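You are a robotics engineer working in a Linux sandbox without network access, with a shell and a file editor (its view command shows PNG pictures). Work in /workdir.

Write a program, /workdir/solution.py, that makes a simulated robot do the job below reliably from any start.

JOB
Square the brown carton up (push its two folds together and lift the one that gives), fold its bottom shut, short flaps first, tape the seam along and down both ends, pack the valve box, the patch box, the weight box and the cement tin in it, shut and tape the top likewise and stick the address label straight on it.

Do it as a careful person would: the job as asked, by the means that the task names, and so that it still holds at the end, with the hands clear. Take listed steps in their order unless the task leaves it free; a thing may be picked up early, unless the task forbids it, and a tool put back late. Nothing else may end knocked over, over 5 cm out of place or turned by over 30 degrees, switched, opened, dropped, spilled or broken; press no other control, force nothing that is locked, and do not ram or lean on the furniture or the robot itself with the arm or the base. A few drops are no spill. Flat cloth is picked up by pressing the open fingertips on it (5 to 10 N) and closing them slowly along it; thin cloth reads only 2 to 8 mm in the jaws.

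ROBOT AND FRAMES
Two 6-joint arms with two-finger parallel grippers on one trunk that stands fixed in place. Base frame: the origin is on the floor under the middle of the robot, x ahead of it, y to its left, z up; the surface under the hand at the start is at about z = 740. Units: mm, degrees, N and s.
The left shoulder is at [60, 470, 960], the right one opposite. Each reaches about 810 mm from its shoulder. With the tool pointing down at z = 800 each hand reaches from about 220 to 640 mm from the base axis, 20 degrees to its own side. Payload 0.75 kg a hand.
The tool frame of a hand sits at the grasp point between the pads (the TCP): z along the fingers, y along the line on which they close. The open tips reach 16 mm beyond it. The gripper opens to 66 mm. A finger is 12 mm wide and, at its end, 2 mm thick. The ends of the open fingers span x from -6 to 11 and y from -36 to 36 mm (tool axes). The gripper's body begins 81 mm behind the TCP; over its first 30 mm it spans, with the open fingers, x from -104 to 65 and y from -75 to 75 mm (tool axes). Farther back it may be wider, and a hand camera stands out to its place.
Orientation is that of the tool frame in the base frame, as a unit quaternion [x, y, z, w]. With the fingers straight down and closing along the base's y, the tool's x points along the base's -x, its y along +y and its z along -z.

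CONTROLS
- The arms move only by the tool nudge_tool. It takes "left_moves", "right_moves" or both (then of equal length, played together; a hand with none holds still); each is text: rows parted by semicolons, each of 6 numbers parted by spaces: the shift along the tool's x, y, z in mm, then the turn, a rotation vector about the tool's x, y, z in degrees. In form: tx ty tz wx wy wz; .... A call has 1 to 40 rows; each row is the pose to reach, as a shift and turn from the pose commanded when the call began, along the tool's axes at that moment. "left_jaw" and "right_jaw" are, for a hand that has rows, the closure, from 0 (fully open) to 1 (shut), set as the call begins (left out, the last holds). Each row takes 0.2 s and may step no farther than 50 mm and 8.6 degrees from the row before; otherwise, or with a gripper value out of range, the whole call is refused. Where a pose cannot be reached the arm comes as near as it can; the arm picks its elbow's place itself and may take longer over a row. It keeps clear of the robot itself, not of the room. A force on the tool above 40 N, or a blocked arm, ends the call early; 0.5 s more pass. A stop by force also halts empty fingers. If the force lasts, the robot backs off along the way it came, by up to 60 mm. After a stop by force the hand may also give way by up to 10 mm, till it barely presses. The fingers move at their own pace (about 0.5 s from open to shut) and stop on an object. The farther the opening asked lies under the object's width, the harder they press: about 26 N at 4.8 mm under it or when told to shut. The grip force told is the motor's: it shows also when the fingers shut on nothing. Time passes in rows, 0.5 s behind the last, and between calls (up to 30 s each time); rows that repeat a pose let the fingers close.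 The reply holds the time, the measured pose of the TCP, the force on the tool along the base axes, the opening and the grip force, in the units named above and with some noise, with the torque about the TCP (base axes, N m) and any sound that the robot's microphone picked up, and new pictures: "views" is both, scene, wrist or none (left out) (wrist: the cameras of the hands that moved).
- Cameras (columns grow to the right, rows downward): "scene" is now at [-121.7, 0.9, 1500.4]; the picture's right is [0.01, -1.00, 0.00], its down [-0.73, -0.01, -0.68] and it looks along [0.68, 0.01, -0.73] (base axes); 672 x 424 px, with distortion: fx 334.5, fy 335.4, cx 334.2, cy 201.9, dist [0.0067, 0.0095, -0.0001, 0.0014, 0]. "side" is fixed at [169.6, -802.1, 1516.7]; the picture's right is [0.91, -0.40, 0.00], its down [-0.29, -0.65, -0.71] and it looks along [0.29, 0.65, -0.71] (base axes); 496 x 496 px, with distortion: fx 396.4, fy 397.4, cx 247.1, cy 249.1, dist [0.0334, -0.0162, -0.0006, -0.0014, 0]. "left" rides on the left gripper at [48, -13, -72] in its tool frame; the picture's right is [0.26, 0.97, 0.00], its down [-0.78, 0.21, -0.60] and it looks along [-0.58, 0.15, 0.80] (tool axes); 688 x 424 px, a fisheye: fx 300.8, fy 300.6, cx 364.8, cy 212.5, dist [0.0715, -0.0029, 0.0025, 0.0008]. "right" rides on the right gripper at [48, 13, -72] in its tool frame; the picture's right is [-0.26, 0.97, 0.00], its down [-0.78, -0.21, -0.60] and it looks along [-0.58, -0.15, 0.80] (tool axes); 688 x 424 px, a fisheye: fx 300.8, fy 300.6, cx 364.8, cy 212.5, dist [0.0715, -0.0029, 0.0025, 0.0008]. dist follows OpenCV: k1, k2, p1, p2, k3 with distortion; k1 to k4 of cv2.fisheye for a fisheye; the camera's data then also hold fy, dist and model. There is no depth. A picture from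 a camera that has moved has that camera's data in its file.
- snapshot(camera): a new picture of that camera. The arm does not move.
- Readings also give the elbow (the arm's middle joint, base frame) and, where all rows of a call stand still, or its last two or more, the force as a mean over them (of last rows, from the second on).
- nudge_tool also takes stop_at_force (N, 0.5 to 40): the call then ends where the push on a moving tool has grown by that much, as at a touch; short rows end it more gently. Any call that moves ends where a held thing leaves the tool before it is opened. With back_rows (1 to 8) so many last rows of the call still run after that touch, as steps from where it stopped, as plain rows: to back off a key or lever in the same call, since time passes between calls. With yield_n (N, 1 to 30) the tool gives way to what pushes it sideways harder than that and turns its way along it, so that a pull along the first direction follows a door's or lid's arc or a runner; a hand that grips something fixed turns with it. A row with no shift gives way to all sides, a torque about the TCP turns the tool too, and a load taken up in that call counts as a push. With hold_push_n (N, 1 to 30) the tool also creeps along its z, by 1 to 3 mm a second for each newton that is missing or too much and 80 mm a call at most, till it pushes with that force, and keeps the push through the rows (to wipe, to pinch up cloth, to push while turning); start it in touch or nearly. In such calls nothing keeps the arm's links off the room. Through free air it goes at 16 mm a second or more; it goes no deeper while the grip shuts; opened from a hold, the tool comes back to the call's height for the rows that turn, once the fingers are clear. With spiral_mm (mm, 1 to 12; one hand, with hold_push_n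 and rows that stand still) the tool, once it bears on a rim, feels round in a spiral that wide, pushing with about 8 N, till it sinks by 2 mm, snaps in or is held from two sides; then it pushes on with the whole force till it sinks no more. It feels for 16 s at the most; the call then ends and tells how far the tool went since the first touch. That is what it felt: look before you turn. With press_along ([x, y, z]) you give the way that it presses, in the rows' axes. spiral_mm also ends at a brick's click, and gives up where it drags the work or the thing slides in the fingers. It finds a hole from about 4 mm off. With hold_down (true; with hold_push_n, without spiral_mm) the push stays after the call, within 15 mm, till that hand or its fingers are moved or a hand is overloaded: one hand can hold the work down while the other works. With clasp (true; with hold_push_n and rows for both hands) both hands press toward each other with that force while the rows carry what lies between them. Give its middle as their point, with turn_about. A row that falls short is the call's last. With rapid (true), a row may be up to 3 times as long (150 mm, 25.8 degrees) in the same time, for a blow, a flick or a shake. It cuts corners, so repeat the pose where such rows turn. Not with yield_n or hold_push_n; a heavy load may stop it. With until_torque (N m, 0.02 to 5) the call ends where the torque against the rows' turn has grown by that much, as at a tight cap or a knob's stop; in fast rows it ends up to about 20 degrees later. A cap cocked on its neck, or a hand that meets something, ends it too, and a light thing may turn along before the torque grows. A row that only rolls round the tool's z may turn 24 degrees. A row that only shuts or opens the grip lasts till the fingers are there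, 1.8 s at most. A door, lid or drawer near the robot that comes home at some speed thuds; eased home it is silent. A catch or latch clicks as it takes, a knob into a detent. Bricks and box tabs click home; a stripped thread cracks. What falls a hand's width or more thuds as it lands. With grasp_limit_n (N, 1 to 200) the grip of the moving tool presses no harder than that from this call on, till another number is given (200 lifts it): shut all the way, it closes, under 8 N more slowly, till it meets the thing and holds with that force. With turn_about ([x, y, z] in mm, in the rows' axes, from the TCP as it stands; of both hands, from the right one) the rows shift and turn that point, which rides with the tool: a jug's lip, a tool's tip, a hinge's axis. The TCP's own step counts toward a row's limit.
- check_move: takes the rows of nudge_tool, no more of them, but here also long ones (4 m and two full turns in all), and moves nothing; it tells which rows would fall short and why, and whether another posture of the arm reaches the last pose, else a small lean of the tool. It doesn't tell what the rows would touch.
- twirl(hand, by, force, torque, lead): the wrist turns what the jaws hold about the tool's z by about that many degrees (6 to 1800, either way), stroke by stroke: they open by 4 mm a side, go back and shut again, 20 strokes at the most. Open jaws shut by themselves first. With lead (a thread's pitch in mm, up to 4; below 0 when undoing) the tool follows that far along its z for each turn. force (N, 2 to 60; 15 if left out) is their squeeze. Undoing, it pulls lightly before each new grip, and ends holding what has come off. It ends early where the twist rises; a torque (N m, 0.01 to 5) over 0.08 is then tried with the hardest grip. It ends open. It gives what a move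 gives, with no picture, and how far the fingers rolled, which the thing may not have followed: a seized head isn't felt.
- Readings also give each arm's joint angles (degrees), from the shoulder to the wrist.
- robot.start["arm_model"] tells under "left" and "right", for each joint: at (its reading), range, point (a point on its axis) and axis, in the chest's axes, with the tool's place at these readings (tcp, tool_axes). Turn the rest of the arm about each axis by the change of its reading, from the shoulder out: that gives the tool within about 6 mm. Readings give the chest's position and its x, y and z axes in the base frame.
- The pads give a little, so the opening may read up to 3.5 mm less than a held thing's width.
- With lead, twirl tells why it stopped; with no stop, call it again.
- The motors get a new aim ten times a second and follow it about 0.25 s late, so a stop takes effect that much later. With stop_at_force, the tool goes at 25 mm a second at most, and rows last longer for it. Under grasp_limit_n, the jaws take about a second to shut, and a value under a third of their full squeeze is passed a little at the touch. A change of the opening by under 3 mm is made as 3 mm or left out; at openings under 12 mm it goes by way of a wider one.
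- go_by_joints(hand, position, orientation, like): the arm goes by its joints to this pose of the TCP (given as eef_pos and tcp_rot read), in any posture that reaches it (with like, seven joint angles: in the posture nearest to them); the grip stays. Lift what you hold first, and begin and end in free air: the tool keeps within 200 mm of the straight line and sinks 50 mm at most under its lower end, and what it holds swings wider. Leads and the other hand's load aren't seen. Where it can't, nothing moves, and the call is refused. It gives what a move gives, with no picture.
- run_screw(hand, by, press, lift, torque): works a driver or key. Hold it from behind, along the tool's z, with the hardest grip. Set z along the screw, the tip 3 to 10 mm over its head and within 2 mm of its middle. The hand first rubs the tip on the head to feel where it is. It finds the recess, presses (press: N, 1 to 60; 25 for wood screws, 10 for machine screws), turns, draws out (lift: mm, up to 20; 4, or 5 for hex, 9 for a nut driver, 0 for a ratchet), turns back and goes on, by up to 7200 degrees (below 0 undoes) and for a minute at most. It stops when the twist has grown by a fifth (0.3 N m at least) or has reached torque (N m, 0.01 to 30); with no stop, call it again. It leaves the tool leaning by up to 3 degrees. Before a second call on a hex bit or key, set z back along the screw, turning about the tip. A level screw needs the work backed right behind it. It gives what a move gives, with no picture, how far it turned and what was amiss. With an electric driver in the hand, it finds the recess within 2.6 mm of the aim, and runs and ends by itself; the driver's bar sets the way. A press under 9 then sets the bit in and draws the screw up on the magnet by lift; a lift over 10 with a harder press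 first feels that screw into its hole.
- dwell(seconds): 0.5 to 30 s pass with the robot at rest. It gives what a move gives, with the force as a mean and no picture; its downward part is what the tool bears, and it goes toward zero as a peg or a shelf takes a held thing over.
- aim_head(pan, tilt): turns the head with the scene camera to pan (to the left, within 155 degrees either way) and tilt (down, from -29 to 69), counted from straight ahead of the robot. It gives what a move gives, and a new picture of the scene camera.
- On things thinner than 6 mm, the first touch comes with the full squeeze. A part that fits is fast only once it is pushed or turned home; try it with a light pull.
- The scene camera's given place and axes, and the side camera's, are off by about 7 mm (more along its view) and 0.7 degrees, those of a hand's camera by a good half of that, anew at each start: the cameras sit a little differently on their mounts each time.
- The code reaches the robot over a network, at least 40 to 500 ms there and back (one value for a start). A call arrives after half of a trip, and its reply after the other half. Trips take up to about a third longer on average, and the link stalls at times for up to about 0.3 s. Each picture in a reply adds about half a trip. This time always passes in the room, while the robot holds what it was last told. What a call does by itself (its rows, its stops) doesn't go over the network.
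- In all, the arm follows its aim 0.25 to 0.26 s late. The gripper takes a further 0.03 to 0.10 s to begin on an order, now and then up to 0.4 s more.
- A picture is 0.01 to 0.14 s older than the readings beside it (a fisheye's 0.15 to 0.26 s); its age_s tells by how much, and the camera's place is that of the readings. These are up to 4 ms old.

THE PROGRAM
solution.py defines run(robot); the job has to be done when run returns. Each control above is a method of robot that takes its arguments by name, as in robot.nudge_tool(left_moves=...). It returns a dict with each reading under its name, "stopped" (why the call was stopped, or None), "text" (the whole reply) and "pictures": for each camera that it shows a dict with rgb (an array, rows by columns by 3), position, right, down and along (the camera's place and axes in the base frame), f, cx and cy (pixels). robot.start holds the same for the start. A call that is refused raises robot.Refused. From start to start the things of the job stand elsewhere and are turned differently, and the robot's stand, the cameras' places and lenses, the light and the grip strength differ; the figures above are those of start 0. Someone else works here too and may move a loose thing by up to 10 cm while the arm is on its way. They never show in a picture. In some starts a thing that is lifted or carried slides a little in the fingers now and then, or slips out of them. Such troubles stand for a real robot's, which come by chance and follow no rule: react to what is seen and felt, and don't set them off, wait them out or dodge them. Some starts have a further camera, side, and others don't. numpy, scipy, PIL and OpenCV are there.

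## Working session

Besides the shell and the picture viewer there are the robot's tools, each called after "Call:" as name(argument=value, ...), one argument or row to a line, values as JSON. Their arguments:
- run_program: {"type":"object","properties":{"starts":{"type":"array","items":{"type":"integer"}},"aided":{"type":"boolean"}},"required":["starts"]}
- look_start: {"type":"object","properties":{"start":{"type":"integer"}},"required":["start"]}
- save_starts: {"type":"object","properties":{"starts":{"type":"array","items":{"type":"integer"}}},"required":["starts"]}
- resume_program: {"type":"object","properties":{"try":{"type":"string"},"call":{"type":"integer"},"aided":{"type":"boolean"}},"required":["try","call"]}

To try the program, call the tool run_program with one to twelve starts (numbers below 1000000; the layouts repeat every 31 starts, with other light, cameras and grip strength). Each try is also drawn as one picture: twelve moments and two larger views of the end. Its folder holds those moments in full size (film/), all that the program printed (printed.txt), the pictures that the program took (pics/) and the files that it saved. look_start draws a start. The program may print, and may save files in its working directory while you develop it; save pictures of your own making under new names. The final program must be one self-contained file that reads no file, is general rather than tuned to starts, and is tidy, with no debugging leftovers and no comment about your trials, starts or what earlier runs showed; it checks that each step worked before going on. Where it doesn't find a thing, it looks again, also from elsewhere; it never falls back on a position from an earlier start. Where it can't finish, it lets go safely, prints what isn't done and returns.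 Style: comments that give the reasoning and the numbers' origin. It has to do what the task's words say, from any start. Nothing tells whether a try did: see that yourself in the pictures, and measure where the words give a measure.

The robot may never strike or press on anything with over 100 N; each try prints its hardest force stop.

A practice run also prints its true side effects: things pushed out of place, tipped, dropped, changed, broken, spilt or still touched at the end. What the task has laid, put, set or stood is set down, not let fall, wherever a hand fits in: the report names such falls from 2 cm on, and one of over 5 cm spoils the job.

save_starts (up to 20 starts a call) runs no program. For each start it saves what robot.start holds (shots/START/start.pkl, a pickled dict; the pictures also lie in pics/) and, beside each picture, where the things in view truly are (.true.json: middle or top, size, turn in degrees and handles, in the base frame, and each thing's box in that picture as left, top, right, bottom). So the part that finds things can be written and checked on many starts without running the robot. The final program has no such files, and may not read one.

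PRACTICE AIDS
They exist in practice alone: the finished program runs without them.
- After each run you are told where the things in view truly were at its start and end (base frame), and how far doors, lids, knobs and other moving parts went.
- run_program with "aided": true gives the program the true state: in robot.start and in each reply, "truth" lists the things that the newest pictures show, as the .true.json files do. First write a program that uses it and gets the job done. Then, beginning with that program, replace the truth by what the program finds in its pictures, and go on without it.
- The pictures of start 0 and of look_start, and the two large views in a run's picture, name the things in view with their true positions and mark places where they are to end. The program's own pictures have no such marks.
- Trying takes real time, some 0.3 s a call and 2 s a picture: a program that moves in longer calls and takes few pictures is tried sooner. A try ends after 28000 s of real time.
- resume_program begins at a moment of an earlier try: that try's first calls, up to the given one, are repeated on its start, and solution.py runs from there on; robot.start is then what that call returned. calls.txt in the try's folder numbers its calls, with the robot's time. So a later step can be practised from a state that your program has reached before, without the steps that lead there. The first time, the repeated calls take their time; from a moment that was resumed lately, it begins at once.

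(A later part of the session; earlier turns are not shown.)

```bash
cd /workdir; cat src/h_job.py
```

```text
    # ------------------------------------------------------------ taping

    def see_gun(self, *views):
        """Looks for the gun lying as it should: in the given pictures, and then in the head's and the right hand's."""
        gun = next((gun for gun in map(find_gun, itertools.chain(views, self.bot.views(R, RIGHT_SPOTS[:2]))) if gun is not None), None)
        if gun is not None:
            self.note_gun(gun)
        return gun is not None

    def fetching_way(self, gun):
        """Straight to its place if there are reach and room for that, and else part of the way."""
        def margin(path):
            return min(ease(R, path), self.room.clearance(hand_balls(R, path, 50), skip=("gun",)))

        self.note_gun(gun)
        hands = list(itertools.product((0, 20, -20), (1, -1)))
        whole = max((fetching(gun, self.gun_home, along, *hand, extra) for along in (-270, -252, -234) for hand in hands for extra in (0, 360)),
                    key=lambda path: min(8, margin(path)))
        return whole if margin(whole) > 2 else max((pulling(gun, self.gun_home, *hand) for hand in hands), key=margin)

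    def fetch_gun(self):
        """Makes sure that the gun lies where it belongs; it may have slipped out of the hand."""
        bot = self.bot
        for _ in range(4):
            if self.see_gun() and np.all(gap(self.gun, self.gun_home) < vec(35, 15)):
                return
            self.room.solids.pop("gun", None)
            gun = next((gun for gun in map(find_fallen_gun, bot.views(R, RIGHT_SPOTS)) if gun is not None), None)
            if gun is None:
                break
            bot.travel(R, self.fetching_way(gun))
            bot.grip({R: 50}, 3)
            closer = find_fallen_gun(bot.see(R))
            path = self.fetching_way(gun if closer is None else closer)
            bot.travel(R, path)
            bot.settle(R)
            bot.move({R: path[1]}, mm=12)
            del self.room.solids["gun"]
            bot.grip({R: 0}, 7, grasp_limit_n=200)
            rep("tail", [R])  # dev
            if abs(bot.arm[R].width - 22) < 5:
                bot.move({R: path[2:]}, mm=12, deg=5)
            bot.grip({R: 50})
            bot.move({R: backed(bot.arm[R].aim, 90)}, mm=20)
        raise Trouble("the tape gun can't be put in its place")

    def see_held_gun(self):
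        """The gun shifts in the jaws under load, so its place in them is taken anew before each stretch."""
        bot, arm = self.bot, self.bot.arm[R]
        bot.grip({R: 0}, 1)
        view, model, fits = bot.see(R), held_gun_model(arm.pose), []
        for along in (-196, -208, -184):
            guesses = grid((37, 43, 49, 55), [0], [along], (-20, -14, -8, -2), range(-8, 13, 4))
            fits += [fit_edges([view], model, guess, (4, 0.7, 5, 5, 5), (24, 12, 6, 3)) for guess in guesses]
            x, support = max(fits, key=lambda f: f[1])
            log("held", x, "%.2f" % support, "w", arm.width, "roller", (inv(self.top) @ arm.pose @ inv(on_handle(*x)))[:3, 3])  # dev
            if support > 0.72:
                break
        if support < 0.58:
            raise Trouble("the tape gun isn't seen in the hand")
        self.hold = x
        arm.carry(placed(inv(on_handle(*x)), GUN_BALLS))

    def take_gun(self):
        bot, arm = self.bot, self.bot.arm[R]
        if "gun" not in self.room.solids:
            self.fetch_gun()
        for _ in range(3):
            before = self.gun
            bot.travel(R, gun_path(before), 1)
            bot.grip({R: OPEN}, 2)
            if not self.see_gun(bot.see(R)):
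                del self.room.solids["gun"]
                raise Trouble("the tape gun isn't seen")
            if gap(before, self.gun)[0] < 30:
                break
        self.gun_home = self.gun
        path = gun_path(self.gun)
        bot.travel(R, path[1:], 1)
        bot.settle(R)
        bot.move({R: path[2]}, mm=12)
        bot.settle(R)
        # A light grip lets the gun swing to its stop as it is lifted; only then is it gripped hard.
        bot.grip({R: 0}, 7, grasp_limit_n=14)
        if abs(arm.width - 22) > 5:
            raise Trouble("the tape gun's handle isn't in the jaws")
        del self.room.solids["gun"]
        self.hold = vec(48, 0, -194, -9)
        arm.carry(placed(inv(on_handle(*self.hold)), GUN_BALLS))
        bot.move({R: path[3]}, mm=12, rest=2)
        bot.grip({R: 0}, grasp_limit_n=200)
        self.see_held_gun()

    def put_gun_back(self):
        bot, arm = self.bot, self.bot.arm[R]
        if arm.load is not None:
            with contextlib.suppress(Trouble):
                self.see_held_gun()
            path = laying_down(self.gun_home, self.hold)
            bot.travel(R, [shifted(path[0], 50 * Z)] + path, 1)
            bot.settle(R)
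            bot.move({R: path}, mm=8, rest=1)
            rep("laid", [R])  # dev
            arm.load = None
            bot.grip({R: OPEN})
            bot.move({R: backed(path[-1], 90)}, mm=20)
        if self.gun_home is not None:
            self.fetch_gun()

    def roller(self):
        """Where the roller has got to on the carton."""
        return (inv(self.top) @ self.bot.arm[R].pose @ inv(on_handle(*self.hold)))[:3, 3]

    def roll(self, *stations, mm=8):
        """Takes the roller through stations (along, height, pitch, bank). Tells whether tape was heard coming off."""
        bot, arm = self.bot, self.bot.arm[R]
        bot.heard.clear()
        bot.move({R: [rolling(self.top, *s) @ on_handle(*self.hold) for s in stations]}, mm=mm, deg=4)
        log(vec(*stations[-1]), "lag", self.top[:3, :3].T @ (arm.pose - arm.aim)[:3, 3], "at", self.roller(), arm.width, *self.bot.heard)  # dev
        # As the handle twists in the jaws it pries them open, by 3 mm at some 15 degrees.
        if arm.width > arm.load_width + 3:
            raise Trouble("the tape gun has caught on something")
        return "rip" in bot.heard

    def grip_gives(self):
        return self.bot.arm[R].width > self.bot.arm[R].load_width + 0.5

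    def overpressed(self, way):
        """The tape takes from 3 to 5 N on; at about twice that the carton slides."""
        return self.bot.arm[R].lag(self.top[:3, :3] @ way) > 9 or self.grip_gives()

    def hover(self, *stations):
        self.roll(*stations, mm=16)
        self.bot.settle(R)
        self.see_held_gun()

    def at_far_end(self, along, height):
        """The station there. The more squarely the gun points at a wall, the harder it can press before it twists in
        the jaws; but low on the upright carton its roll would come down on the bench."""
        return -along, height, np.interp(self.top[2, 3] + height - TABLE, (66, 84), (150, 153))

    def at_near_end(self, along, height):
        """Here the hand would come down on the robot's stand. The bank lifts it and keeps the handle's tail against
        the palm; at 20 degrees of bank the tape would not take."""
        for pitch in range(5, 20):
            tools = [rolling(self.top, y, height, pitch, 11) @ on_handle(*self.hold) for y in (148, 125)]
            if ease(R, tools, 1) > 3 and all(self.bot.over_stand(R, tool) for tool in tools):
                break
        return along, height, pitch, 11

    def tape_wall(self, end, station, heights):
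        """The tape takes in stretches of 20 mm. In each the roller presses harder step by step till that is heard,
        and the left hand pushes back against it. The gun's weight makes the arm sag."""
        along, sag = 140, 6
        self.hover(station(148, heights[0] + sag))
        self.bot.shift({L: 8 * end * self.top[:3, 1]})
        for height in heights:
            if self.grip_gives():
                along = 140
                self.hover(station(148, height + sag))
            for _ in range(9):
                if self.roll(station(along, height + sag), mm=4):
                    break
                if self.overpressed(-end * Y):
                    along += 2.5
                    break
                along, sag = along - 2.5, sag + np.clip(height - self.roller()[2], -2, 2)

    def tape_along(self, height, stops):
        for along in stops:
            self.roll((along, height, 90))
            # It rolls freely with under 3 mm of lag.
            if self.bot.arm[R].lag(self.top[:3, 1]) > 8:
                raise Trouble("the roller is caught")

    def see_far_end(self):
        """The right hand's picture of the shut carton, and the carton's frame in it. That is within 2 mm of where this
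        hand will find it, while the head's may be 8 mm off."""
        top = self.top
        view = self.bot.look_from(R, [at(top, (aside_by, -250, 190)) for aside_by in (0, -50, -100, -150)], at(top, -100 * Y))
        if view is None:
            raise Trouble("the carton's far end is out of reach")
        x, support = max((fit_edges([view], shut_model(top), guess, (6, 6, 2, 3), (16, 8, 4, 2))
                          for guess in grid([0], (-8, 0, 8), [0], [2])), key=lambda f: f[1])
        log("far end", x, "%.2f" % support)  # dev
        return view, top @ level(*x) if support > 0.2 else top

    def hold_for_taping(self):
        if self.holding_shut():
            self.see_standing(SHUT, doubt=0)
        if not self.holding_shut():
            self.bot.back_off(L)
            self.see_flaps(SHUT, HALF_FOLDED[2])
            if self.shut:
                self.hold_shut()
            else:
                self.fold_long(begun=True)
        self.bot.move({L: holding_seam(self.top, -55)}, mm=8)

    def lay_tape(self):
        bot = self.bot
        if self.again:
            self.put_gun_back()
        bot.clear_off(R)
        self.hold_for_taping()
        top = self.top = at_level(self.see_far_end()[1], self.top[2, 3] - TABLE)
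        self.take_gun()
        route = [(-200, 20, 135), (-150, -38, 153), (-113, 35, 90), (110, 0, 90), (148, -6, 10, 11), (160, 110, 70)]
        bot.travel(R, [rolling(top, *s) @ on_handle(*self.hold) for s in route], 1)
        self.see_held_gun()
        self.tape_wall(-1, self.at_far_end, TAPE_HEIGHTS[::-1])
        self.hover((-150, 5, 150), (-140, 38, 115), (-113, 35, 90))
        for height in range(14, -10, -2):
            if self.roll((-113, height, 90), mm=4) or self.overpressed(-Z):
                break
        height -= 4
        self.tape_along(height, (-113, -95, -35))
        # The roller holds the flaps while the left hand changes over.
        bot.shift({L: 110 * Z}, mm=15)
        bot.grip({L: 0}, 1)
        bot.travel(L, [holding_aside(top, 50), holding_aside(top, -40)])
        bot.move({L: holding_aside(top, -40)}, mm=8)
        self.tape_along(height, (35, 110))
        self.roll((120, 30, 85), (146, 20, 55), mm=12)
        self.tape_wall(1, self.at_near_end, TAPE_HEIGHTS)
        kt("taped")  # dev
        # Drawn away from the carton, the tape parts at the blade.
        self.roll((146, -24, 22), (158, 0, 50), (160, 110, 70), mm=12)
        bot.shift({L: 100 * Z}, mm=15)
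        bot.clear_off(L)

    def tape_is_whole(self):
        """The head sees the top and the near end; the right hand looks at the far end, and at the top once more."""
        bot = self.bot
        bot.clear_off(L, R)
        self.see_standing(SHUT, HALF_FOLDED[2])
        if not self.shut:
            return False
        spots = np.vstack([grid([0], np.linspace(-110, 110, 12), [2]), grid([0], (125, -125), (-12, -31))])
        marks = np.array([tape_marks(view, top, spots) for view, top in ((bot.see(), self.top), self.see_far_end())])
        log("tape", (100 * marks).round())  # dev
        return marks.max(0)[:12].min() > 0.04 and marks.max(0)[12:].min() > 0.2

    def finish_taping(self):
        """A gap in the tape gets a second strip over it."""
        for strips in range(3):
            self.put_gun_back()
            if self.tape_is_whole():
                return
            print("tape has a gap")  # dev
            if strips < 2:
                self.lay_tape()
        raise Trouble("the tape has a gap")

    # ------------------------------------------------------------ moving the carton

    def clasp(self, hands, steps, jaws):
        """Takes the carton between the hands and through some steps. hands(*step, mm off the walls) gives their poses."""
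        bot, way = self.bot, steps[0][0][:3, 1]

        def poses(some, out):
            return {hand: [hands(*step, out)[hand] for step in some] for hand in (L, R)}

        bot.grip(jaws, 1)
        for hand, beside in poses(steps, 18).items():
            bot.travel(hand, [shifted(beside[0], 70 * Z)] + beside + poses(steps[-1:], -10)[hand])
        bot.move(poses(steps[:1], 18), mm=20)
        bot.settle(L, R)
        # 13 mm of give between the two arms clasps with about 10 N. With the joints' friction on top of it,
        # much more would read as a force stop; so the clasp is also eased for the last step.
        for out in range(-3, -22, -2):
            bot.move(poses(steps[:1], out), mm=6, rest=1)
            give = sum(arm.lag(MIRROR[hand] * way) for hand, arm in bot.arm.items())
            log("give", out, round(give, 1), *[arm.force for arm in bot.arm.values()])  # dev
            if give > 8:
                break
        else:
            raise Trouble("the carton isn't between the hands")
        out -= (13 - give) / 2
        held = poses(steps[:-1], out)
        bot.move({hand: held[hand] + poses(steps[-1:], out + 1.5)[hand] for hand in (L, R)}, mm=10, deg=5, rest=1)
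        kt("carried"); rep()  # dev
        bot.move(poses(steps[-1:], 18), mm=5)
        bot.shift({L: 70 * Z, R: 70 * Z}, mm=12)

    def true_up(self):
        """The standing carton may have sheared, and its flaps would then jam. It is held for 5 s some way past square."""
        for k in range(5):
            if abs(self.skew) < 5 + k / 2:
                return
            past = np.clip(-(0.3 + 0.2 * k) * self.skew, -15, 15)
            self.clasp(truing, [(at_level(self.top, ON_FLAPS - 24), twist) for twist in [self.skew] + [past] * 25 + [0]], {L: OPEN, R: 0})
            self.see_flaps()
        raise Trouble("the carton won't stand square")

    def slide_to(self, spot, flaps):
        """Slides the standing carton over the bench."""
        height = self.top[2, 3] - TABLE
        goal = at_level(spot, height)
        for slides in range(5):
            self.bot.clear_off(L, R)
            self.see_standing(flaps, doubt=1)
            far, turn = gap(self.top, goal)
            if far < 14 + 5 * slides and turn < 4 + slides:
                return
            route = [self.top, goal]
            # The tips can't hold the full carton sideways; so it is first turned the way that it is to go.
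            if far > 50:
                way = (goal - self.top)[:3, 3]
                heading = np.clip(wrap(math.degrees(math.atan2(-way[0], way[1])), 180), 8, 40)
                route[1:1] = [level(*frame[:2, 3], heading, frame[2, 3]) for frame in route]
            self.clasp(shoving, [(at_level(frame, height - 24),) for frame in chain(route, 40, 10)], {L: 0, R: OPEN})
            self.note_standing(goal, FLAP * cos(flaps[0]))
        raise Trouble("the carton won't slide to its place")

    def see_roll(self):
        """By how many degrees the taped carton is still to be turned over."""
        self.bot.clear_off(L, R)
        view, down, up = self.bot.see(), at_level(self.top, ON_FLAPS), at_level(self.top, ON_BOTTOM)
        fits = {180: self.fit_standing(view, down, [SHUT], 2), 0: self.fit_standing(view, up, [UPRIGHT], 2),
                90: locate(view, half_turned_model, [(*up[:2, 3], yaw_of(up))], (108, 108), 30, (8, 8, 3))}
        # Both ways up have much the same outline, so the light on the upper end has a say.
        even = looks_shut(view, level(*fits[0][0][:3], down[2, 3]))
        log("turned", even, {k: (f[0][:3], round(f[1], 2)) for k, f in fits.items()})  # dev
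        roll = max(fits, key=lambda roll: fits[roll][1] - 0.08 * (roll == (0 if even else 180)))
        self.note_standing(level(*fits[roll][0][:3], (down if roll else up)[2, 3]) @ pose(24 * X * (roll == 90)), FLAP * (roll == 0))
        return roll

    def turn_over(self):
        roll = self.see_roll() if self.again else 180
        if roll == 180:
            self.slide_to(self.packing_spot, SHUT)
        if roll:
            # With the tips far apart, only one of them would bear if the hand is a degree askew.
            self.clasp(turning, turning_steps(self.top, roll), {L: 0, R: 26})
            if self.see_roll():
                raise Trouble("the carton hasn't turned over")

    # ------------------------------------------------------------ packing

    def pack(self, name):
        bot = self.bot
        if name not in self.goods:
            return
        self.slide_to(self.packing_spot, UPRIGHT)
        # A good that has slipped or been moved may first need a better place, and the carton out of the way for that.
        if not self.packing(self.goods[name], self.top):
            if not self.parking(self.goods[name], self.top):
                self.slide_back()
            self.set_down(self.take(name, lambda good: self.parking(good, self.top)))
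            self.slide_to(self.packing_spot, UPRIGHT)
        path = self.take(name, lambda good: self.packing(good, self.top))
        bot.travel(L, path)
        bot.settle(L)
        bot.move({L: [path[1], shifted(path[2], 25 * Z)]}, mm=14)
        bot.settle(L)
        bot.move({L: shifted(path[2], -2 * Z)}, mm=6, rest=1)
        rep("put", [L])  # dev
        self.release()
        bot.move({L: path[1::-1]}, mm=16)
        self.see_good(name)
        if name in self.goods:
            raise Trouble(f"the {name} isn't in the carton")

    def slide_back(self):
        """The flaps are lower now, so the hand that folds them needs more room from the robot's own stand."""
        self.taping_spot = at_level(shifted(self.taping_spot, max(0, 400 - self.taping_spot[0, 3]) * X), ON_BOTTOM)
        self.slide_to(self.taping_spot, UPRIGHT)

    # ------------------------------------------------------------ the label

    def see_label(self):
        label = find_label(self.bot.see(), FEEDER_TOP, LABEL_WHITE, 0, lambda p: p[0] > 400 and on_bench(p))
        if label is None:
            raise Trouble("the label isn't seen on its feeder")
        log("label", label[:2, 3], round(yaw_of(label), 1))  # dev
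        self.label, self.room.solids["feeder"] = label, feeder_solids(label)

    def take_label(self):
        """The fingers come askew by the twist; without it, the wrist would be straight over the carton."""
        bot = self.bot

        def margin(choice):
            path = peeling(self.label, *choice)
            return min(self.room.clearance(hand_balls(L, path[:3], 26), skip=("feeder",)), ease(L, path), ease(L, sticking(self.top, choice[1])))

        for _ in range(3):
            bot.clear_off(L)
            self.see_label()
            choice = max(itertools.product((20, 30), (-38, -30, -22, 0, 15, 22)), key=margin)
            bot.travel(L, peeling(self.label, *choice))
            bot.grip({L: 26}, 3)
            x, support = fit_edges([bot.see(L)], label_model(FEEDER_TOP), (*self.label[:2, 3], yaw_of(self.label)), (4, 4, 2), (14, 8, 4))
            log("label way", choice, round(margin(choice)), x, "%.2f" % support)  # dev
            if support > 0.3:
                break
        path = peeling(level(*x, FEEDER_TOP) if support > 0.3 else self.label, *choice)
        for tool in path[1:3]:
            bot.move({L: tool}, mm=10)
            bot.settle(L)
        bot.grip({L: 0}, 6, grasp_limit_n=200)
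        bot.move({L: path[3:]}, mm=6)
        bot.arm[L].carry(points_as_balls([(0, 0, 60)], 10))
        self.twist = choice[1]

    def see_held_label(self):
        """The label's turn and shift in the left fingers, as the right hand's camera sees it hanging."""
        bot, top = self.bot, self.top
        bot.grip({R: OPEN}, 1)
        bot.travel(L, sticking(top, self.twist))
        for along, height in ((125, 85), (140, 70), (110, 100)):
            bot.travel(R, [dabbing(top, along, height), dabbing(top, 45, 0), dabbing(top, -50, 0)])
            bot.settle(L, R)
            bot.grip({L: 0}, 1)
            view, pinch = bot.see(R), bot.arm[L].pose @ inv(on_label(0, self.twist)) @ pose((15 - LABEL_HALF[0]) * X)
            x, support = max((fit_edges([view], held_label_model(pinch), guess, (6, 6, 8, 6), (24, 12, 6, 3))
                              for guess in grid((-6, 6), [0], (-12, 0, 12), (10, 17))), key=lambda f: f[1])
            log("held label", x, "%.2f" % support)  # dev
            if support > 0.45:
                return x[2], x[1]
        # If it is still on its feeder, the fingers have missed it.
        bot.clear_off(R, L)
        self.see_label()
        bot.arm[L].load = None
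        raise Trouble("the label isn't in the fingers")

    def stick_label(self):
        bot = self.bot
        if self.label is None:
            return
        if bot.arm[L].load is None:
            bot.clear_off(L, R)
            self.see_standing(SHUT)
            self.take_label()
        top = self.top
        turn, across = self.see_held_label()
        path = sticking(top, self.twist - turn, -across)
        bot.grip({R: 46}, 1)
        bot.move({L: path[0]})
        bot.settle(L)
        self.label = bot.arm[L].load = None
        bot.move({L: path[1:]}, mm=5)
        # The right hand presses the label down, and holds it while the left finger is drawn off the glue.
        # It dabs with about 10 N, as a wipe would drag the carton along.
        dabs = [[dabbing(top, along, height) for height in (12, -6, -6, 12)] for along in range(50, -51, -10)]
        bot.move({R: sum(dabs[:5], []) + dabs[5][:3]}, mm=9)
        bot.move({L: shifted(path[-1], 5 * Z)}, jaws={L: 14}, rest=3)
        bot.move({L: [shifted(path[-1], top[:3, :3] @ d) for d in ((0, 35, 7), (0, 65, 90))]}, mm=8)
        bot.move({R: dabs[5][3:] + sum(dabs[6:], []) + [dabbing(top, -50, 70)]}, mm=9)

    def check_label(self):
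        bot = self.bot
        bot.clear_off(L, R)
        self.see_standing(SHUT)
        place = label_place(self.top)
        label = find_label(bot.see(), place[2, 3], LABEL_SHEET, yaw_of(place), lambda p: norm((p - place[:3, 3])[:2]) < 60)
        if label is None:
            raise Trouble("the label isn't seen on the carton")
        log("stuck", (inv(place) @ label)[:2, 3], wrap(yaw_of(label) - yaw_of(place), 180), Spy.T.get("address label"))  # dev
        if abs(wrap(yaw_of(label) - yaw_of(place), 180)) > 8:
            raise Trouble("the label is askew")


def run(robot):
    job = Job(robot)
    steps = job.steps()
    for k, (_, step) in enumerate(steps):
        try:
            job.attempt(step)
        except Trouble as trouble:
            job.let_go()
            print(f"Stopped, as {trouble}. Not done: {'; '.join(words for words, _ in steps[k:])}.")
            return
    print("Done: the carton is packed, taped and labelled.")
```

```bash
cd /workdir; cat src/g_job.py
```

```text
# ---------------------------------------------------------------- the job

FIXED = ("stand", "back", "spares", "feeder", "gun")
# Angles of the four upper flaps: standing, shut, and as they spring back while they are folded one after the other.
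UPRIGHT, SHUT = (0, 0, 0, 0), (90, 90, 90, 90)
HALF_FOLDED = ((65, 65, 0, 0), (75, 75, 40, 0), (75, 75, 40, 40))
# Where the roller presses on the end walls: the tape goes about 55 mm down, as on the picture board.
TAPE_HEIGHTS = (-9, -28, -44)
# Where the hands' cameras search for what the head's doesn't find.
LEFT_SPOTS = grid((330, 470, 600), (150, -100))
RIGHT_SPOTS = grid((440, 300, 580), (-680, -420))


def on_bench(point):
    return 200 < point[0] < 690 and -620 < point[1] < 700


class Job:
    def __init__(self, robot):
        self.bot = Mover(robot)
        self.goods, self.tumbled, self.carried = {}, set(), None
        self.gun = self.gun_home = self.hold = self.label = self.twist = self.flat = self.top = None
        self.squaring_spot = self.taping_spot = self.packing_spot = self.sweep = None
        self.again, self.opened, self.shut, self.skew = 0, False, False, 0.0

    @property
    def room(self):
        return self.bot.room

    def steps(self):
        def shutting(side):
            return [(f"fold the {side}'s short flaps", self.fold_short), (f"fold the {side}'s long flaps", self.fold_long),
                    (f"tape the {side}", self.lay_tape), (f"put the gun back and check the {side}'s tape", self.finish_taping)]

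        return ([("calibrate", self.bot.survey), ("find the things", self.look_round), ("make room", self.make_room),
                 ("square the carton up", self.square_up), ("stand it up", self.stand_up)]
                + shutting("bottom") + [("turn the carton over", self.turn_over)]
                + [(f"pack the {name}", functools.partial(self.pack, name)) for name in SIZES]
                + [("slide the carton back", self.slide_back)] + shutting("top")
                + [("stick the label on", self.stick_label), ("check the label", self.check_label)])

    def attempt(self, step, count=4):
        """Each step begins from how things are, so after trouble it can be done again."""
        for k in range(count):
            self.again = k
            try:
                if self.again:
                    self.recover()
                return step()
            except Trouble as trouble:
                print("again:", trouble, [(f.name, f.lineno) for f in traceback.extract_tb(trouble.__traceback__)][1:4])  # dev
                if k == count - 1:
                    raise

    def recover(self):
        """Takes the hands out of touch, and sets a carried good down again or finds where it fell."""
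        self.bot.back_off(R)
        if not self.holding_shut():
            self.bot.back_off(L)
        if self.carried and self.bot.arm[L].load is not None:
            self.set_down(self.carried[0])
        self.carried = None
        for name in [name for name in self.goods if name not in self.room.solids]:
            self.tumbled.add(name)
            self.see_good(name)

    def let_go(self):
        """Leaves everything lying and the hands clear, as far as that can still be done."""
        for step in (self.recover, self.put_gun_back, lambda: self.bot.back_off(L), lambda: self.bot.clear_off(L, R)):
            with contextlib.suppress(Trouble):
                step()

    # ------------------------------------------------------------ looking

    def note_good(self, good):
        self.goods[good.name] = good
        self.room.solids[good.name] = [good_solid(good)]
        t = Spy.T.get(good.name)  # dev
        log(good.name, good.size, good.frame[:2, 3], round(yaw_of(good.frame)), t and ("err", good.frame[:2, 3] - t["centre"][:2], round(wrap(yaw_of(good.frame) - t["yaw"], 180)), t["tilt"]))  # dev

    def see_good(self, name):
        """Finds a good on the bench, or else in the open carton, and then strikes it off."""
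        packing = self.top is not None and self.top[2, 3] < TABLE + ON_BOTTOM + 1 and self.top[2, 2] > 0.9
        for view in self.bot.views(L, [self.top[:2, 3], *LEFT_SPOTS] if packing else LEFT_SPOTS):
            for miss, good in find_good(view, name, on_bench, name in self.tumbled):
                if packing and np.all(np.abs(at(inv(self.top), good.frame[:3, 3])[:2]) < (HALF_SHORT, HALF_LONG)):
                    log(name, "in carton", good.size, at(inv(self.top), good.frame[:3, 3]), "%.1f" % miss)  # dev
                    del self.goods[name]
                    return self.room.solids.pop(name, None)
                if miss < 4.5:
                    return self.note_good(good)
        raise Trouble(f"the {name} isn't seen")

    def note_gun(self, frame):
        self.gun = frame
        self.room.solids["gun"] = gun_solids(frame)
        log("gun", frame[:3, 3], round(yaw_of(frame)), frame[2, 2])  # dev

    def see_flat(self, view, guess, reach, turn):
        x, support = locate(view, flat_model, [guess], reach, turn, (8, 8, 3))
        log("flat", x, "%.2f" % support, carton_words())  # dev
        if support < 0.4:
            raise Trouble("the flat carton isn't seen")
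        self.flat = level(*x)
        self.room.solids["carton"] = [Solid(self.flat, (-FLAT_HALF, -FLAT_LONG, 0), (FLAT_HALF, 0, 14))]

    def look_round(self):
        bot = self.bot
        log(bot.errors)  # dev
        if self.again:
            bot.call("aim_head", pan=-8 + 6 * (-1) ** self.again, tilt=46 + 3 * self.again)
        bot.clear_off(L, R)
        view = bot.see()
        self.see_flat(view, (450, -20, 0), (140, 180), 36)
        self.see_label()
        for name in SIZES:
            self.see_good(name)
        if not self.see_gun():
            raise Trouble("the tape gun isn't seen")
        self.room.map_bench(view, [at(good.frame, good.corners) for good in self.goods.values()]
                            + [at(self.label, block((-58, 90), (-62, 62), (-75, 0))),
                               at(self.gun, np.vstack([ring(-105, 59, 56, (-29, 29)), HANDLE, block((-180, 12), (-12, 32), (-29, 26))]))])

    # ------------------------------------------------------------ planning

    def margin(self, paths, names=FIXED):
        """How well the hands can follow their poses: mm of room, or twice the degrees of joint slack if that is less."""
        return min(min(self.room.clearance(hand_balls(hand, chain(path, 40, 20)), only=names), 2 * ease(hand, path))
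                   for hand, path in paths.items())

    def squaring_margin(self, flat, names=FIXED):
        margin = self.room.clearance(flat_balls(flat), only=names)
        margin = margin if margin < 0 else min(margin, self.margin(squaring_paths(flat), names))
        lying = lying_frame((*lying_spot(flat)[:2, 3], yaw_of(flat), 0))
        return margin if margin < 0 else min(margin, self.margin({R: standing_path(lying, self.taping_spot)}, names))

    def next_drag(self, flat, names=FIXED):
        """(point, shift, frames) of the drag that brings the flat carton nearest to its spot and touches least."""
        goal, options = flat_balls(self.squaring_spot)[:, :3], []
        for spot in grid((0, -90, 90), (-40, -110, -185, -240, -330), [0]):
            point = at(flat, spot)
            way = at(self.squaring_spot, spot) - point
            for aside_by in (0, 20, -20) if point[0] > self.room.front + 20 else ():
                shift = way * min(1, 70 / (norm(way) + 1)) + aside_by * Y
                frames = dragged(flat, point, shift)
                balls = [flat_balls(frame) for frame in frames[1:]]
                if norm(shift) > 8:
                    squeeze = max(0, 10 - self.room.clearance(np.vstack(balls), only=names))
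                    options.append((np.linalg.norm(balls[-1][:, :3] - goal, axis=1).mean() + 2 * squeeze, point, shift, frames))
        for _, point, shift, frames in sorted(options, key=lambda o: o[0]):
            if self.margin({R: [on_flat(point, 60), on_flat(point, 0), on_flat(point + shift, 0)]}) > 6:
                return point, shift, frames
        raise Trouble("the flat carton is out of reach")

    def plan(self):
        """Chooses where the carton is squared up, and notes all the room that the work will take."""
        front = self.room.front
        self.taping_spot = level(max(378, front + 95), -182, 40, TABLE + ON_FLAPS)
        self.packing_spot = level(max(345, front + 80), -55, 18, TABLE + ON_BOTTOM)
        spots = grid(np.arange(max(365, front + 70), 450, 15), np.arange(-96, 110, 12), (0, 10, -10))
        best = 0
        for spot in sorted(spots, key=lambda s: norm((s - (385, -60, 5)) * (1, 0.6, 3))):
            margin = self.squaring_margin(level(*spot))
            if margin > best:
                best, self.squaring_spot = margin, level(*spot)
            if best > 14:
                break
        if best < 4:
            raise Trouble("no room to square the carton up")
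        frames = [self.flat]
        for _ in range(6):
            if gap(frames[-1], self.squaring_spot)[0] > 10 or gap(frames[-1], self.squaring_spot)[1] > 3:
                frames += self.next_drag(frames[-1])[2]
        balls = [flat_balls(frame) for frame in frames]
        balls += [hand_balls(hand, chain(path, 20, 10)) for hand, path in squaring_paths(self.squaring_spot).items()]
        balls += [carton_balls(blend(self.taping_spot, shifted(self.packing_spot, 84 * Z), s), ON_FLAPS, 0) for s in (0, 0.5, 1)]
        balls += [hand_balls(L, [turning(*step, 18)[L] for step in turning_steps(self.packing_spot)], 0)]
        balls = np.vstack(balls)
        self.sweep = balls[balls[:, 2] - balls[:, 3] < TABLE + 70]
        log("plan", self.squaring_spot[:2, 3], round(yaw_of(self.squaring_spot)), "margin %.0f" % best, "front", front, self.room.left, np.array(gap(frames[-1], self.squaring_spot)), "touch %.0f" % self.room.clearance(np.vstack([flat_balls(f) for f in frames]), only=FIXED), len(frames))  # dev

    # ------------------------------------------------------------ the goods

    def in_the_way(self, good):
        return good_solid(good).clearance(self.sweep) < 12

    def awkward(self, good):
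        """Whether the good is easier to take now than it will be when it is to be packed."""
        holds = self.holds(good)
        return holds and not self.packing(good, self.packing_spot, min(8, holds[0][0] - 3))

    def holds(self, good, top=None, gone=()):
        """The grasps that there are room and reach for: (score, slant, grasp, wrist's bend), best first.
        The open carton stands at top, and the goods named in gone are packed."""
        found = []
        for slant, grasp in grasps(good):
            path = taking(good.frame @ grasp)
            balls = hand_balls(L, path[:3] + [backed(path[2], 20)], good.opening)
            room = self.room.clearance(balls, skip=(good.name, "carton", *gone))
            room = room if top is None else min(room, carton_solid(top, FLAP).clearance(balls))
            # The balls are some mm fatter than the fingers.
            if room > -4:
                found += [(min(room, 10) + min(slack, 15) / 3, slant, grasp, np.sign(q[4])) for slack, q in ways(L, path) if slack > 2]
        return sorted(found, key=lambda f: -f[0])

    def packing(self, good, top, least=-4):
        """A grasp, the wrist's bend and the way into the carton, or None. The good should come down nearly level."""
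        wanted = SLOTS[good.name][2]
        holds = self.holds(good, top, list(SIZES)[:list(SIZES).index(good.name)])
        for score, slant, grasp, bend in sorted(holds, key=lambda h: abs(h[1] - wanted) / 2 - h[0]):
            if abs(slant - wanted) < 20 and score > least:
                return grasp, bend, packing_path(top, good, grasp)
        return None

    def parking(self, good, top=None):
        """A grasp, the wrist's bend and the nearest place out of the way from where the good can be packed, or None."""
        here, room, holds = good.frame, self.room, self.holds(good, top)
        yaws = (yaw_of(here),) if good.round else (-40, 0, 45, 90, 140, 180, -135, -90)
        spots = grid(np.arange(room.front + 35, 620, 15), np.arange(60, room.left - 30, 15), yaws)
        others = [name for name in self.goods if name != good.name] + ["stand"]
        for spot in sorted(spots, key=lambda s: norm(s[:2] - here[:2, 3]) + 0.3 * abs(wrap(s[2] - yaw_of(here)))) if holds else ():
            there = good.moved(level(*spot))
            balls = placed(there.frame, good_balls(good))
            if (balls[:, 0].min() < room.front + 12 or balls[:, 1].max() > room.left - 15 or room.clearance(balls, only=FIXED) < 14
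                    or room.clearance(balls, only=others) < 28 or good_solid(there).clearance(self.sweep) < 22
                    or not self.packing(there, self.packing_spot, 12)):
                continue
            again = [hold for hold in self.holds(there) if hold[0] > 9]
            for _, _, grasp, bend in holds:
                if any(np.allclose(grasp, hold[2]) and bend == hold[3] for hold in again):
                    return grasp, bend, there
        return None

    def take(self, name, choose):
        """Grasps a good. choose(good) gives (grasp, wrist's bend, where it is to go); that last is returned.

        The hand's camera looks last, as the good may have been moved while the arm was on its way."""
        bot, arm = self.bot, self.bot.arm[L]
        for look in range(4):
            before = self.goods[name]
            choice = choose(before)
            if choice is None:
                raise Trouble(f"no way to take the {name}")
            grasp, bend, goal = choice
            bot.travel(L, taking(before.frame @ grasp), bend)
            bot.grip({L: before.opening}, 2)
            found = find_good(bot.see(L), name, lambda p: norm(p[:2] - before.frame[:2, 3]) < 130, name in self.tumbled)
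            if found and found[0][0] < 3.5:
                good = found[0][1]
                turn = 0 if good.round else wrap(yaw_of(good.frame) - yaw_of(before.frame), 180)
                self.note_good(good.moved(level(*good.frame[:2, 3], yaw_of(before.frame) + turn)))
                if good.size == before.size and gap(good.frame, before.frame)[0] < 15 and abs(turn) < 12:
                    break
            elif look < 3:
                self.see_good(name)
        else:
            # The fingers may hide a good from their own camera; the head's fit is then good enough for the jaws.
            if self.goods[name] is not before:
                raise Trouble(f"the {name} isn't seen clearly")
        good = self.goods[name]
        path = taking(good.frame @ grasp)
        bot.move({L: path[1]})
        bot.settle(L)
        bot.move({L: path[2]}, mm=12)
        bot.settle(L)
        rep("at good", [L])  # dev
        del self.room.solids[name]
        # Enough for the heaviest good, and gentle on the boxes.
        bot.grip({L: 0}, 7, grasp_limit_n=15)
        rep("gripped", [L])  # dev
< truncated lines 273-290 >
...le(L)
        bot.move({L: shifted(tool, -3 * Z)}, mm=6)
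        rep("put", [L])  # dev
        self.release()
        bot.move({L: taking(tool)[1::-1]}, mm=20)
        self.note_good(there)

    def make_room(self):
        self.plan()
        unmoved = list(self.goods.values())
        while True:
            waiting = sorted(filter(self.in_the_way, unmoved), key=lambda good: -good.frame[1, 3])
            # A good that is hemmed in is freed by moving its nearest neighbour.
            near = sorted(unmoved, key=lambda good: gap(good.frame, waiting[0].frame)[0]) if waiting else []
            good = next((good for good in waiting + list(filter(self.awkward, unmoved)) + near if self.parking(good)), None)
            if good is None:
                break
            self.set_down(self.take(good.name, self.parking))
            unmoved.remove(good)
        if waiting:
            raise Trouble(f"the {waiting[0].name} can't be moved out of the way")

    # ------------------------------------------------------------ squaring up

    def slide_flat(self):
        """Presses on the flat carton and drags it to the chosen spot: the pads hold it better than the bench does."""
        bot, around = self.bot, FIXED + tuple(SIZES)
        bot.clear_off(L)
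        for drags in range(12):
            bot.clear_off(R)
            self.see_flat(bot.see(), (*self.flat[:2, 3], yaw_of(self.flat)), (110, 110), 24)
            far, turn = gap(self.flat, self.squaring_spot)
            log("margin", self.squaring_margin(self.flat, around), far, turn)  # dev
            if far < 25 + 5 * drags and turn < 6 + drags and self.squaring_margin(self.flat, around) > 8 - drags:
                return
            point, shift, frames = self.next_drag(self.flat, around)
            bot.travel(R, [on_flat(point, 60), on_flat(point, -7), on_flat(point + shift, -7)])
            bot.move({R: on_flat(point, 2)}, mm=12, jaws={R: 0})
            # 6 mm of give in the arm presses with about 14 N, and then the hand trails by 4 mm.
            bot.press({R: -3 * Z}, {R: 5})
            bot.shift({R: shift + 4 * unit(shift)}, mm=12, rest=1)
            bot.shift({R: 70 * Z}, mm=20)
            self.flat = frames[-1]
        raise Trouble("the flat carton won't slide")

    def pry_open(self):
        """Pushes the folds together and carries the right one up, till the walls stand. Returns the flat carton's frame."""
        bot, left, right = self.bot, self.bot.arm[L], self.bot.arm[R]
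        paths = squaring_paths(self.flat)
        for hand in (L, R):
            bot.travel(hand, paths[hand])
        bot.move({hand: shifted(paths[hand][1], 18 * Z) for hand in (L, R)}, jaws={L: OPEN, R: OPEN})
        bot.settle(L, R)
        # Both hands feel for the bench. The left stays pressed on it, as a stop. The right fold is 4 mm above it.
        bot.shift({L: -18 * Z, R: -18 * Z}, mm=6)
        bot.press({L: -2.5 * Z, R: -2 * Z}, {L: 5.5, R: 3})
        rep("touch")  # dev
        if max(at(arm.pose, TIP * Z)[2] for arm in (left, right)) > TABLE + 11:
            raise Trouble("a hand has come down on the flat carton")
        height = right.pose[2, 3] + 4
        bot.move({R: pose((*right.aim[:2, 3], height), right.aim[:3, :3])})
        bot.settle(R)
        # With less than about 24 N the carton tips up without opening.
        push = self.flat[:3, 1]
        for _ in range(16):
            bot.shift({R: 5 * push + np.clip(height - right.pose[2, 3], -2, 2) * Z}, mm=3)
            if right.lag(push) > 19 or right.force @ push < -28:
                break
        else:
            raise Trouble("the flat carton gives no hold")
        log("push", "lag %.1f" % right.lag(push), "z %.1f" % (right.pose[2, 3] - height), right.force, left.force)  # dev
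        bot.shift({R: 45 * Z + 3 * push}, mm=5)
        kt("lifted"); rep("", [R])  # dev
        flat = self.flat @ pose((0, at(inv(self.flat) @ left.pose, TIP * Z)[1], 0))
        bot.move({R: [raising(flat, angle) for angle in (22, 30, 40, 48)]}, mm=6, deg=3)
        kt("48"); rep("", [R])  # dev
        # The left hand leans back, out of the rising wall's way.
        bot.move({L: at_left_fold(flat, -3, 2, 50), R: raising(flat, 56)}, mm=5, deg=3)
        bot.send({R: [raising(flat, angle) for angle in range(58, 87, 2)]})
        kt("86"); rep("", [R])  # dev
        bot.move({L: [shifted(left.aim, 40 * Z), shearing(flat @ pose(-120 * Y), 90)[L]]}, mm=10, deg=3)
        return flat

    def bend(self, base, start, end):
        """Bends the walls from the angle start to end, and holds them while the creases set."""
        bot, home, back = self.bot, lying_spot(self.flat), end < 90
        path = [shearing(blend(base, home, s), start + s * (end - start), 0, back) for s in np.linspace(0, 1, 20)]
        bot.move({hand: [step[hand] for step in path] for hand in (L, R)}, mm=10)
        kt("bent %d" % end); rep()  # dev
        bot.call("dwell", seconds=15)
        path = [shearing(home, angle, out, back) for angle, out in ((end, 0), ((end + 90) / 2, 3), (90, 10), (90, 40))]
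        bot.move({hand: [step[hand] for step in path] + [shifted(path[-1][hand], 50 * Z)] for hand in (L, R)}, mm=10)

    def fit_lying(self, view, skews):
        home = lying_spot(self.flat)
        guesses = [(*at(home, (0, HALF_SHORT * sin(skew), 0))[:2], yaw_of(home), skew) for skew in skews]
        return locate(view, lying_model, guesses, *(((90, 90), 30) if self.again else ((36, 60), 9)), (8, 8, 3, 8))

    def see_lying(self, skews):
        """Returns the frame under the lying carton, and by how much its walls lean."""
        self.bot.clear_off(L, R)
        x, support = self.fit_lying(self.bot.see(), skews)
        log("lying", x, "%.2f" % support, carton_words())  # dev
        if support < 0.4:
            raise Trouble("the opened carton isn't seen")
        self.top = lying_frame(x)
        wide = 125 + abs(HALF_SHORT * sin(x[3]))
        self.room.solids["carton"] = [Solid(level(*x[:3]), (-140, -wide, 0), (140, wide, 180))]
        return level(*x[:3]) @ pose(-HALF_SHORT * sin(x[3]) * Y), x[3]

    def square_up(self):
        """The creases keep about 0.7 of a bend that is held, more or less by the card; so bend, look and bend again."""
        bot, end = self.bot, 126
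        if not self.opened:
            self.slide_flat()
            self.flat, self.opened = self.pry_open(), True
            self.room.solids["carton"] = [Solid(lying_spot(self.flat), (-150, -150, 0), (150, 150, 180))]
            self.bend(self.flat @ pose(-120 * Y), 90, end)
        for _ in range(5):
            base, skew = self.see_lying((-30, -15, 0, 15))
            # Friction in the creases holds the walls anywhere within some degrees; that is put right once it stands.
            if -5 < skew < 10:
                return
            end = min(140, max(end, 110) - 0.8 * skew) if skew < 0 else 75
            path = [shearing(base, 90 + skew, out, skew > 0) for out in (40, 0)]
            for hand in (L, R):
                bot.travel(hand, [shifted(path[0][hand], 50 * Z), path[0][hand], shearing(lying_spot(self.flat), end, 0, skew > 0)[hand]])
            bot.move({hand: [step[hand] for step in path] for hand in (L, R)}, mm=15, jaws={L: OPEN, R: OPEN})
            self.bend(base, 90 + skew, end)
        raise Trouble("the carton won't stay square")

    def stands(self):
        self.bot.clear_off(L, R)
        view = self.bot.see()
        standing, lying = self.fit_standing(view, self.taping_spot, [UPRIGHT], 2)[1], self.fit_lying(view, [0])[1]
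        log("stands %.2f lies %.2f" % (standing, lying))  # dev
        return standing > lying

    def stand_up(self):
        if not (self.again and self.stands()):
            if self.again:
                self.square_up()
            self.tip_up()
            if not self.stands():
                raise Trouble("the carton has fallen back")
        self.top = self.taping_spot
        self.see_flaps(UPRIGHT, doubt=1)

    def tip_up(self):
        bot = self.bot
        path = standing_path(self.top, self.taping_spot)
        bot.grip({R: 44}, 1)
        bot.travel(R, path)
        bot.settle(R)
        bot.move({R: path[1]}, mm=15)
        bot.grip({R: 0})
        rep("pinched", [R])  # dev
        bot.move({R: path[2:-1]}, mm=12, deg=4, rest=2)
        kt("up"); rep("", [R])  # dev
        bot.grip({R: 30})
        bot.move({R: path[-1]}, mm=15)
        self.note_standing(self.taping_spot, FLAP)

    def note_standing(self, top, above):
        self.top = top
        self.room.solids["carton"] = [carton_solid(top, above)]

    def fit_standing(self, view, top, guesses, doubt):
        """guesses: for the upper flaps. The greater the doubt (0 to 2), the farther round top the carton is sought."""
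        reach, turn = ((18, 6), (42, 15), (108, 30))[doubt]
        # Once it is taped, it stays square.
        skews = ((0,), (0, -12), (0, -15, -30))[doubt * (self.gun_home is None)]
        guesses = [(*top[:2, 3], yaw_of(top), skew, *flaps) for flaps in guesses for skew in skews]
        return locate(view, standing_model(top[2, 3] - TABLE), guesses, (reach, reach), turn, (8, 8, 3, 3, 8, 8, 8, 8))

    def see_standing(self, *guesses, doubt=None):
        """Finds the standing carton again. Returns the angles of its upper flaps."""
        view = self.bot.see()
        x, support = self.fit_standing(view, self.top, guesses, 2 * bool(self.again) if doubt is None else doubt)
        log("standing", x, "%.2f" % support, carton_words())  # dev
        if support < 0.4 and doubt != 2:
            return self.see_standing(*guesses, doubt=2)
        if support < 0.4:
            raise Trouble("the carton isn't seen standing")
        top = level(*x[:3], self.top[2, 3])
        self.skew, self.shut = x[3], looks_shut(view, top)
        flaps = vec(*SHUT) if self.shut else x[4:]
        self.note_standing(top, FLAP * cos(np.abs(flaps).min()))
        return flaps

    def see_flaps(self, *guesses, doubt=None):
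        """As see_standing, with the hands clear. A carton that is off its place for folding and taping is put there."""
        self.bot.clear_off(L, R)
        flaps = self.see_standing(*guesses or (UPRIGHT, *HALF_FOLDED, SHUT), doubt=doubt)
        if np.any(gap(self.top, self.taping_spot) > vec(35, 10)):
            self.slide_to(self.taping_spot, flaps)
        return flaps

    # ------------------------------------------------------------ folding

    def fold_short(self):
        """Both short flaps at once, so that the pushes cancel; far past level and held there, as they spring back."""
        bot = self.bot
        if self.again:
            self.see_flaps()
        if self.top[2, 3] > TABLE + ON_BOTTOM + 1:
            self.true_up()
        arcs = {hand: [pushing_short(self.top, hand, angle) for angle in range(0, 121, 10)] for hand in (L, R)}
        for hand in (L, R):
            bot.travel(hand, [pushing_short(self.top, hand, 0, 40)] + arcs[hand])
        bot.grip({L: OPEN, R: OPEN}, 1)
        bot.settle(L, R)
        bot.move(arcs, mm=8)
        kt("short"); rep()  # dev
        bot.call("dwell", seconds=10)
        bot.move({hand: [pushing_short(self.top, hand, angle, off) for angle, off in ((100, 4), (80, 6), (50, 15), (20, 50))]
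                  for hand in (L, R)}, mm=15)
        bot.clear_off(L, R)
        if self.see_standing(HALF_FOLDED[0])[:2].min() < 45:
            raise Trouble("the short flaps don't stay folded")

    def fold_long(self, begun=False):
        """The short flaps have to be level, or the long ones jam on them: the right fingers wedge them down.
        That is no longer needed once the far flap leans over them."""
        far = 0
        if begun or self.again:
            self.bot.back_off(L)
            flaps = self.see_flaps()
            far = flaps[2] * (flaps[2] > 15)
            if not far and flaps[:2].min() < 45:
                self.fold_short()
        bot, top, right = self.bot, self.top, self.bot.arm[R]
        bot.travel(R, [wedging(top, 120), wedging(top, -33), straddling(top, 0, 60), straddling(top, 90, 60), straddling(top, 90, -45)])
        bot.travel(L, [pinching(top, far, -45)] + [pinching(top, angle) for angle in (far, 55, 80)])
        bot.grip({L: OPEN, R: OPEN}, 1)
        if not far:
            bot.move({R: wedging(top, 45)})
            bot.settle(L, R)
            bot.move({R: wedging(top, -16)}, mm=6)
            # A little give in the jaws keeps the flaps' edges from snapping past level.
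            bot.grip({R: right.width - 2.5}, 2)
            bot.move({R: wedging(top, -33)}, mm=4)
            kt("wedged"); rep("", [R])  # dev
        bot.move({L: pinching(top, far)}, mm=15)
        bot.grip({L: 0}, grasp_limit_n=200)
        rep("pinch", [L])  # dev
        bot.move({L: [pinching(top, angle) for angle in np.linspace(far, 55, 12)]})
        kt("55"); rep()  # dev
        bot.grip({R: 10})
        bot.move({R: wedging(top, 110)}, mm=15)
        bot.move({L: [pinching(top, angle) for angle in range(60, 81, 5)]})
        kt("80"); rep("", [L])  # dev
        # The near flap is pushed close to the left hand, which keeps the carton from sliding and turning.
        beside = straddling(top, 0, 60, 28)
        bot.move({R: [shifted(beside, 56 * Z), beside]}, mm=20, deg=8, jaws={R: OPEN})
        bot.move({R: [straddling(top, angle, 60) for angle in range(0, 81, 10)]}, mm=6)
        kt("near"); rep()  # dev
        bot.call("dwell", seconds=5)
        bot.move({R: [straddling(top, 60, 60, 3), straddling(top, 40, 60, 14), straddling(top, 30, 60, 24), straddling(top, 30, -45, 24)]}, mm=15)
        kt("over"); rep("", [R])  # dev
        bot.move({R: [straddling(top, angle, -45) for angle in (40, 50, 60, 68)]}, mm=6)
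        bot.move({L: pinching(top, 66)}, deg=4)
        bot.grip({L: 22})
        kt("hand over"); rep()  # dev
        bot.move({L: [pinching(top, 66, -18), shifted(pinching(top, 66, -30), 50 * Z)]}, mm=12)
        bot.move({R: [straddling(top, 80, -45), straddling(top, 90, -45), straddling(top, 90, -45, -10)]}, mm=5, rest=2)
        kt("shut"); rep("", [R])  # dev
        self.note_standing(top, 2)
        self.hold_shut()
        kt("held"); rep()  # dev
        bot.shift({R: 70 * Z}, mm=12)
        if not self.holding_shut():
            raise Trouble("the long flaps don't lie flat")

    def hold_shut(self):
        bot = self.bot
        bot.grip({L: OPEN}, 1)
        bot.travel(L, [holding_seam(self.top, 50), holding_seam(self.top, -55)])
        bot.settle(L)
        bot.move({L: holding_seam(self.top, -30)}, mm=8, rest=2)

    def holding_shut(self):
        """Whether the left fingertips are on the seam, no higher than flaps that lie flat would let them be."""
        if self.top is None:
            return False
        x, y, z = at(inv(self.top) @ self.bot.arm[L].pose, TIP * Z)
        log("seam hold", vec(x, y, z))  # dev
        return abs(x) < 20 and abs(y - 20) < 30 and -12 < z < 14
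```

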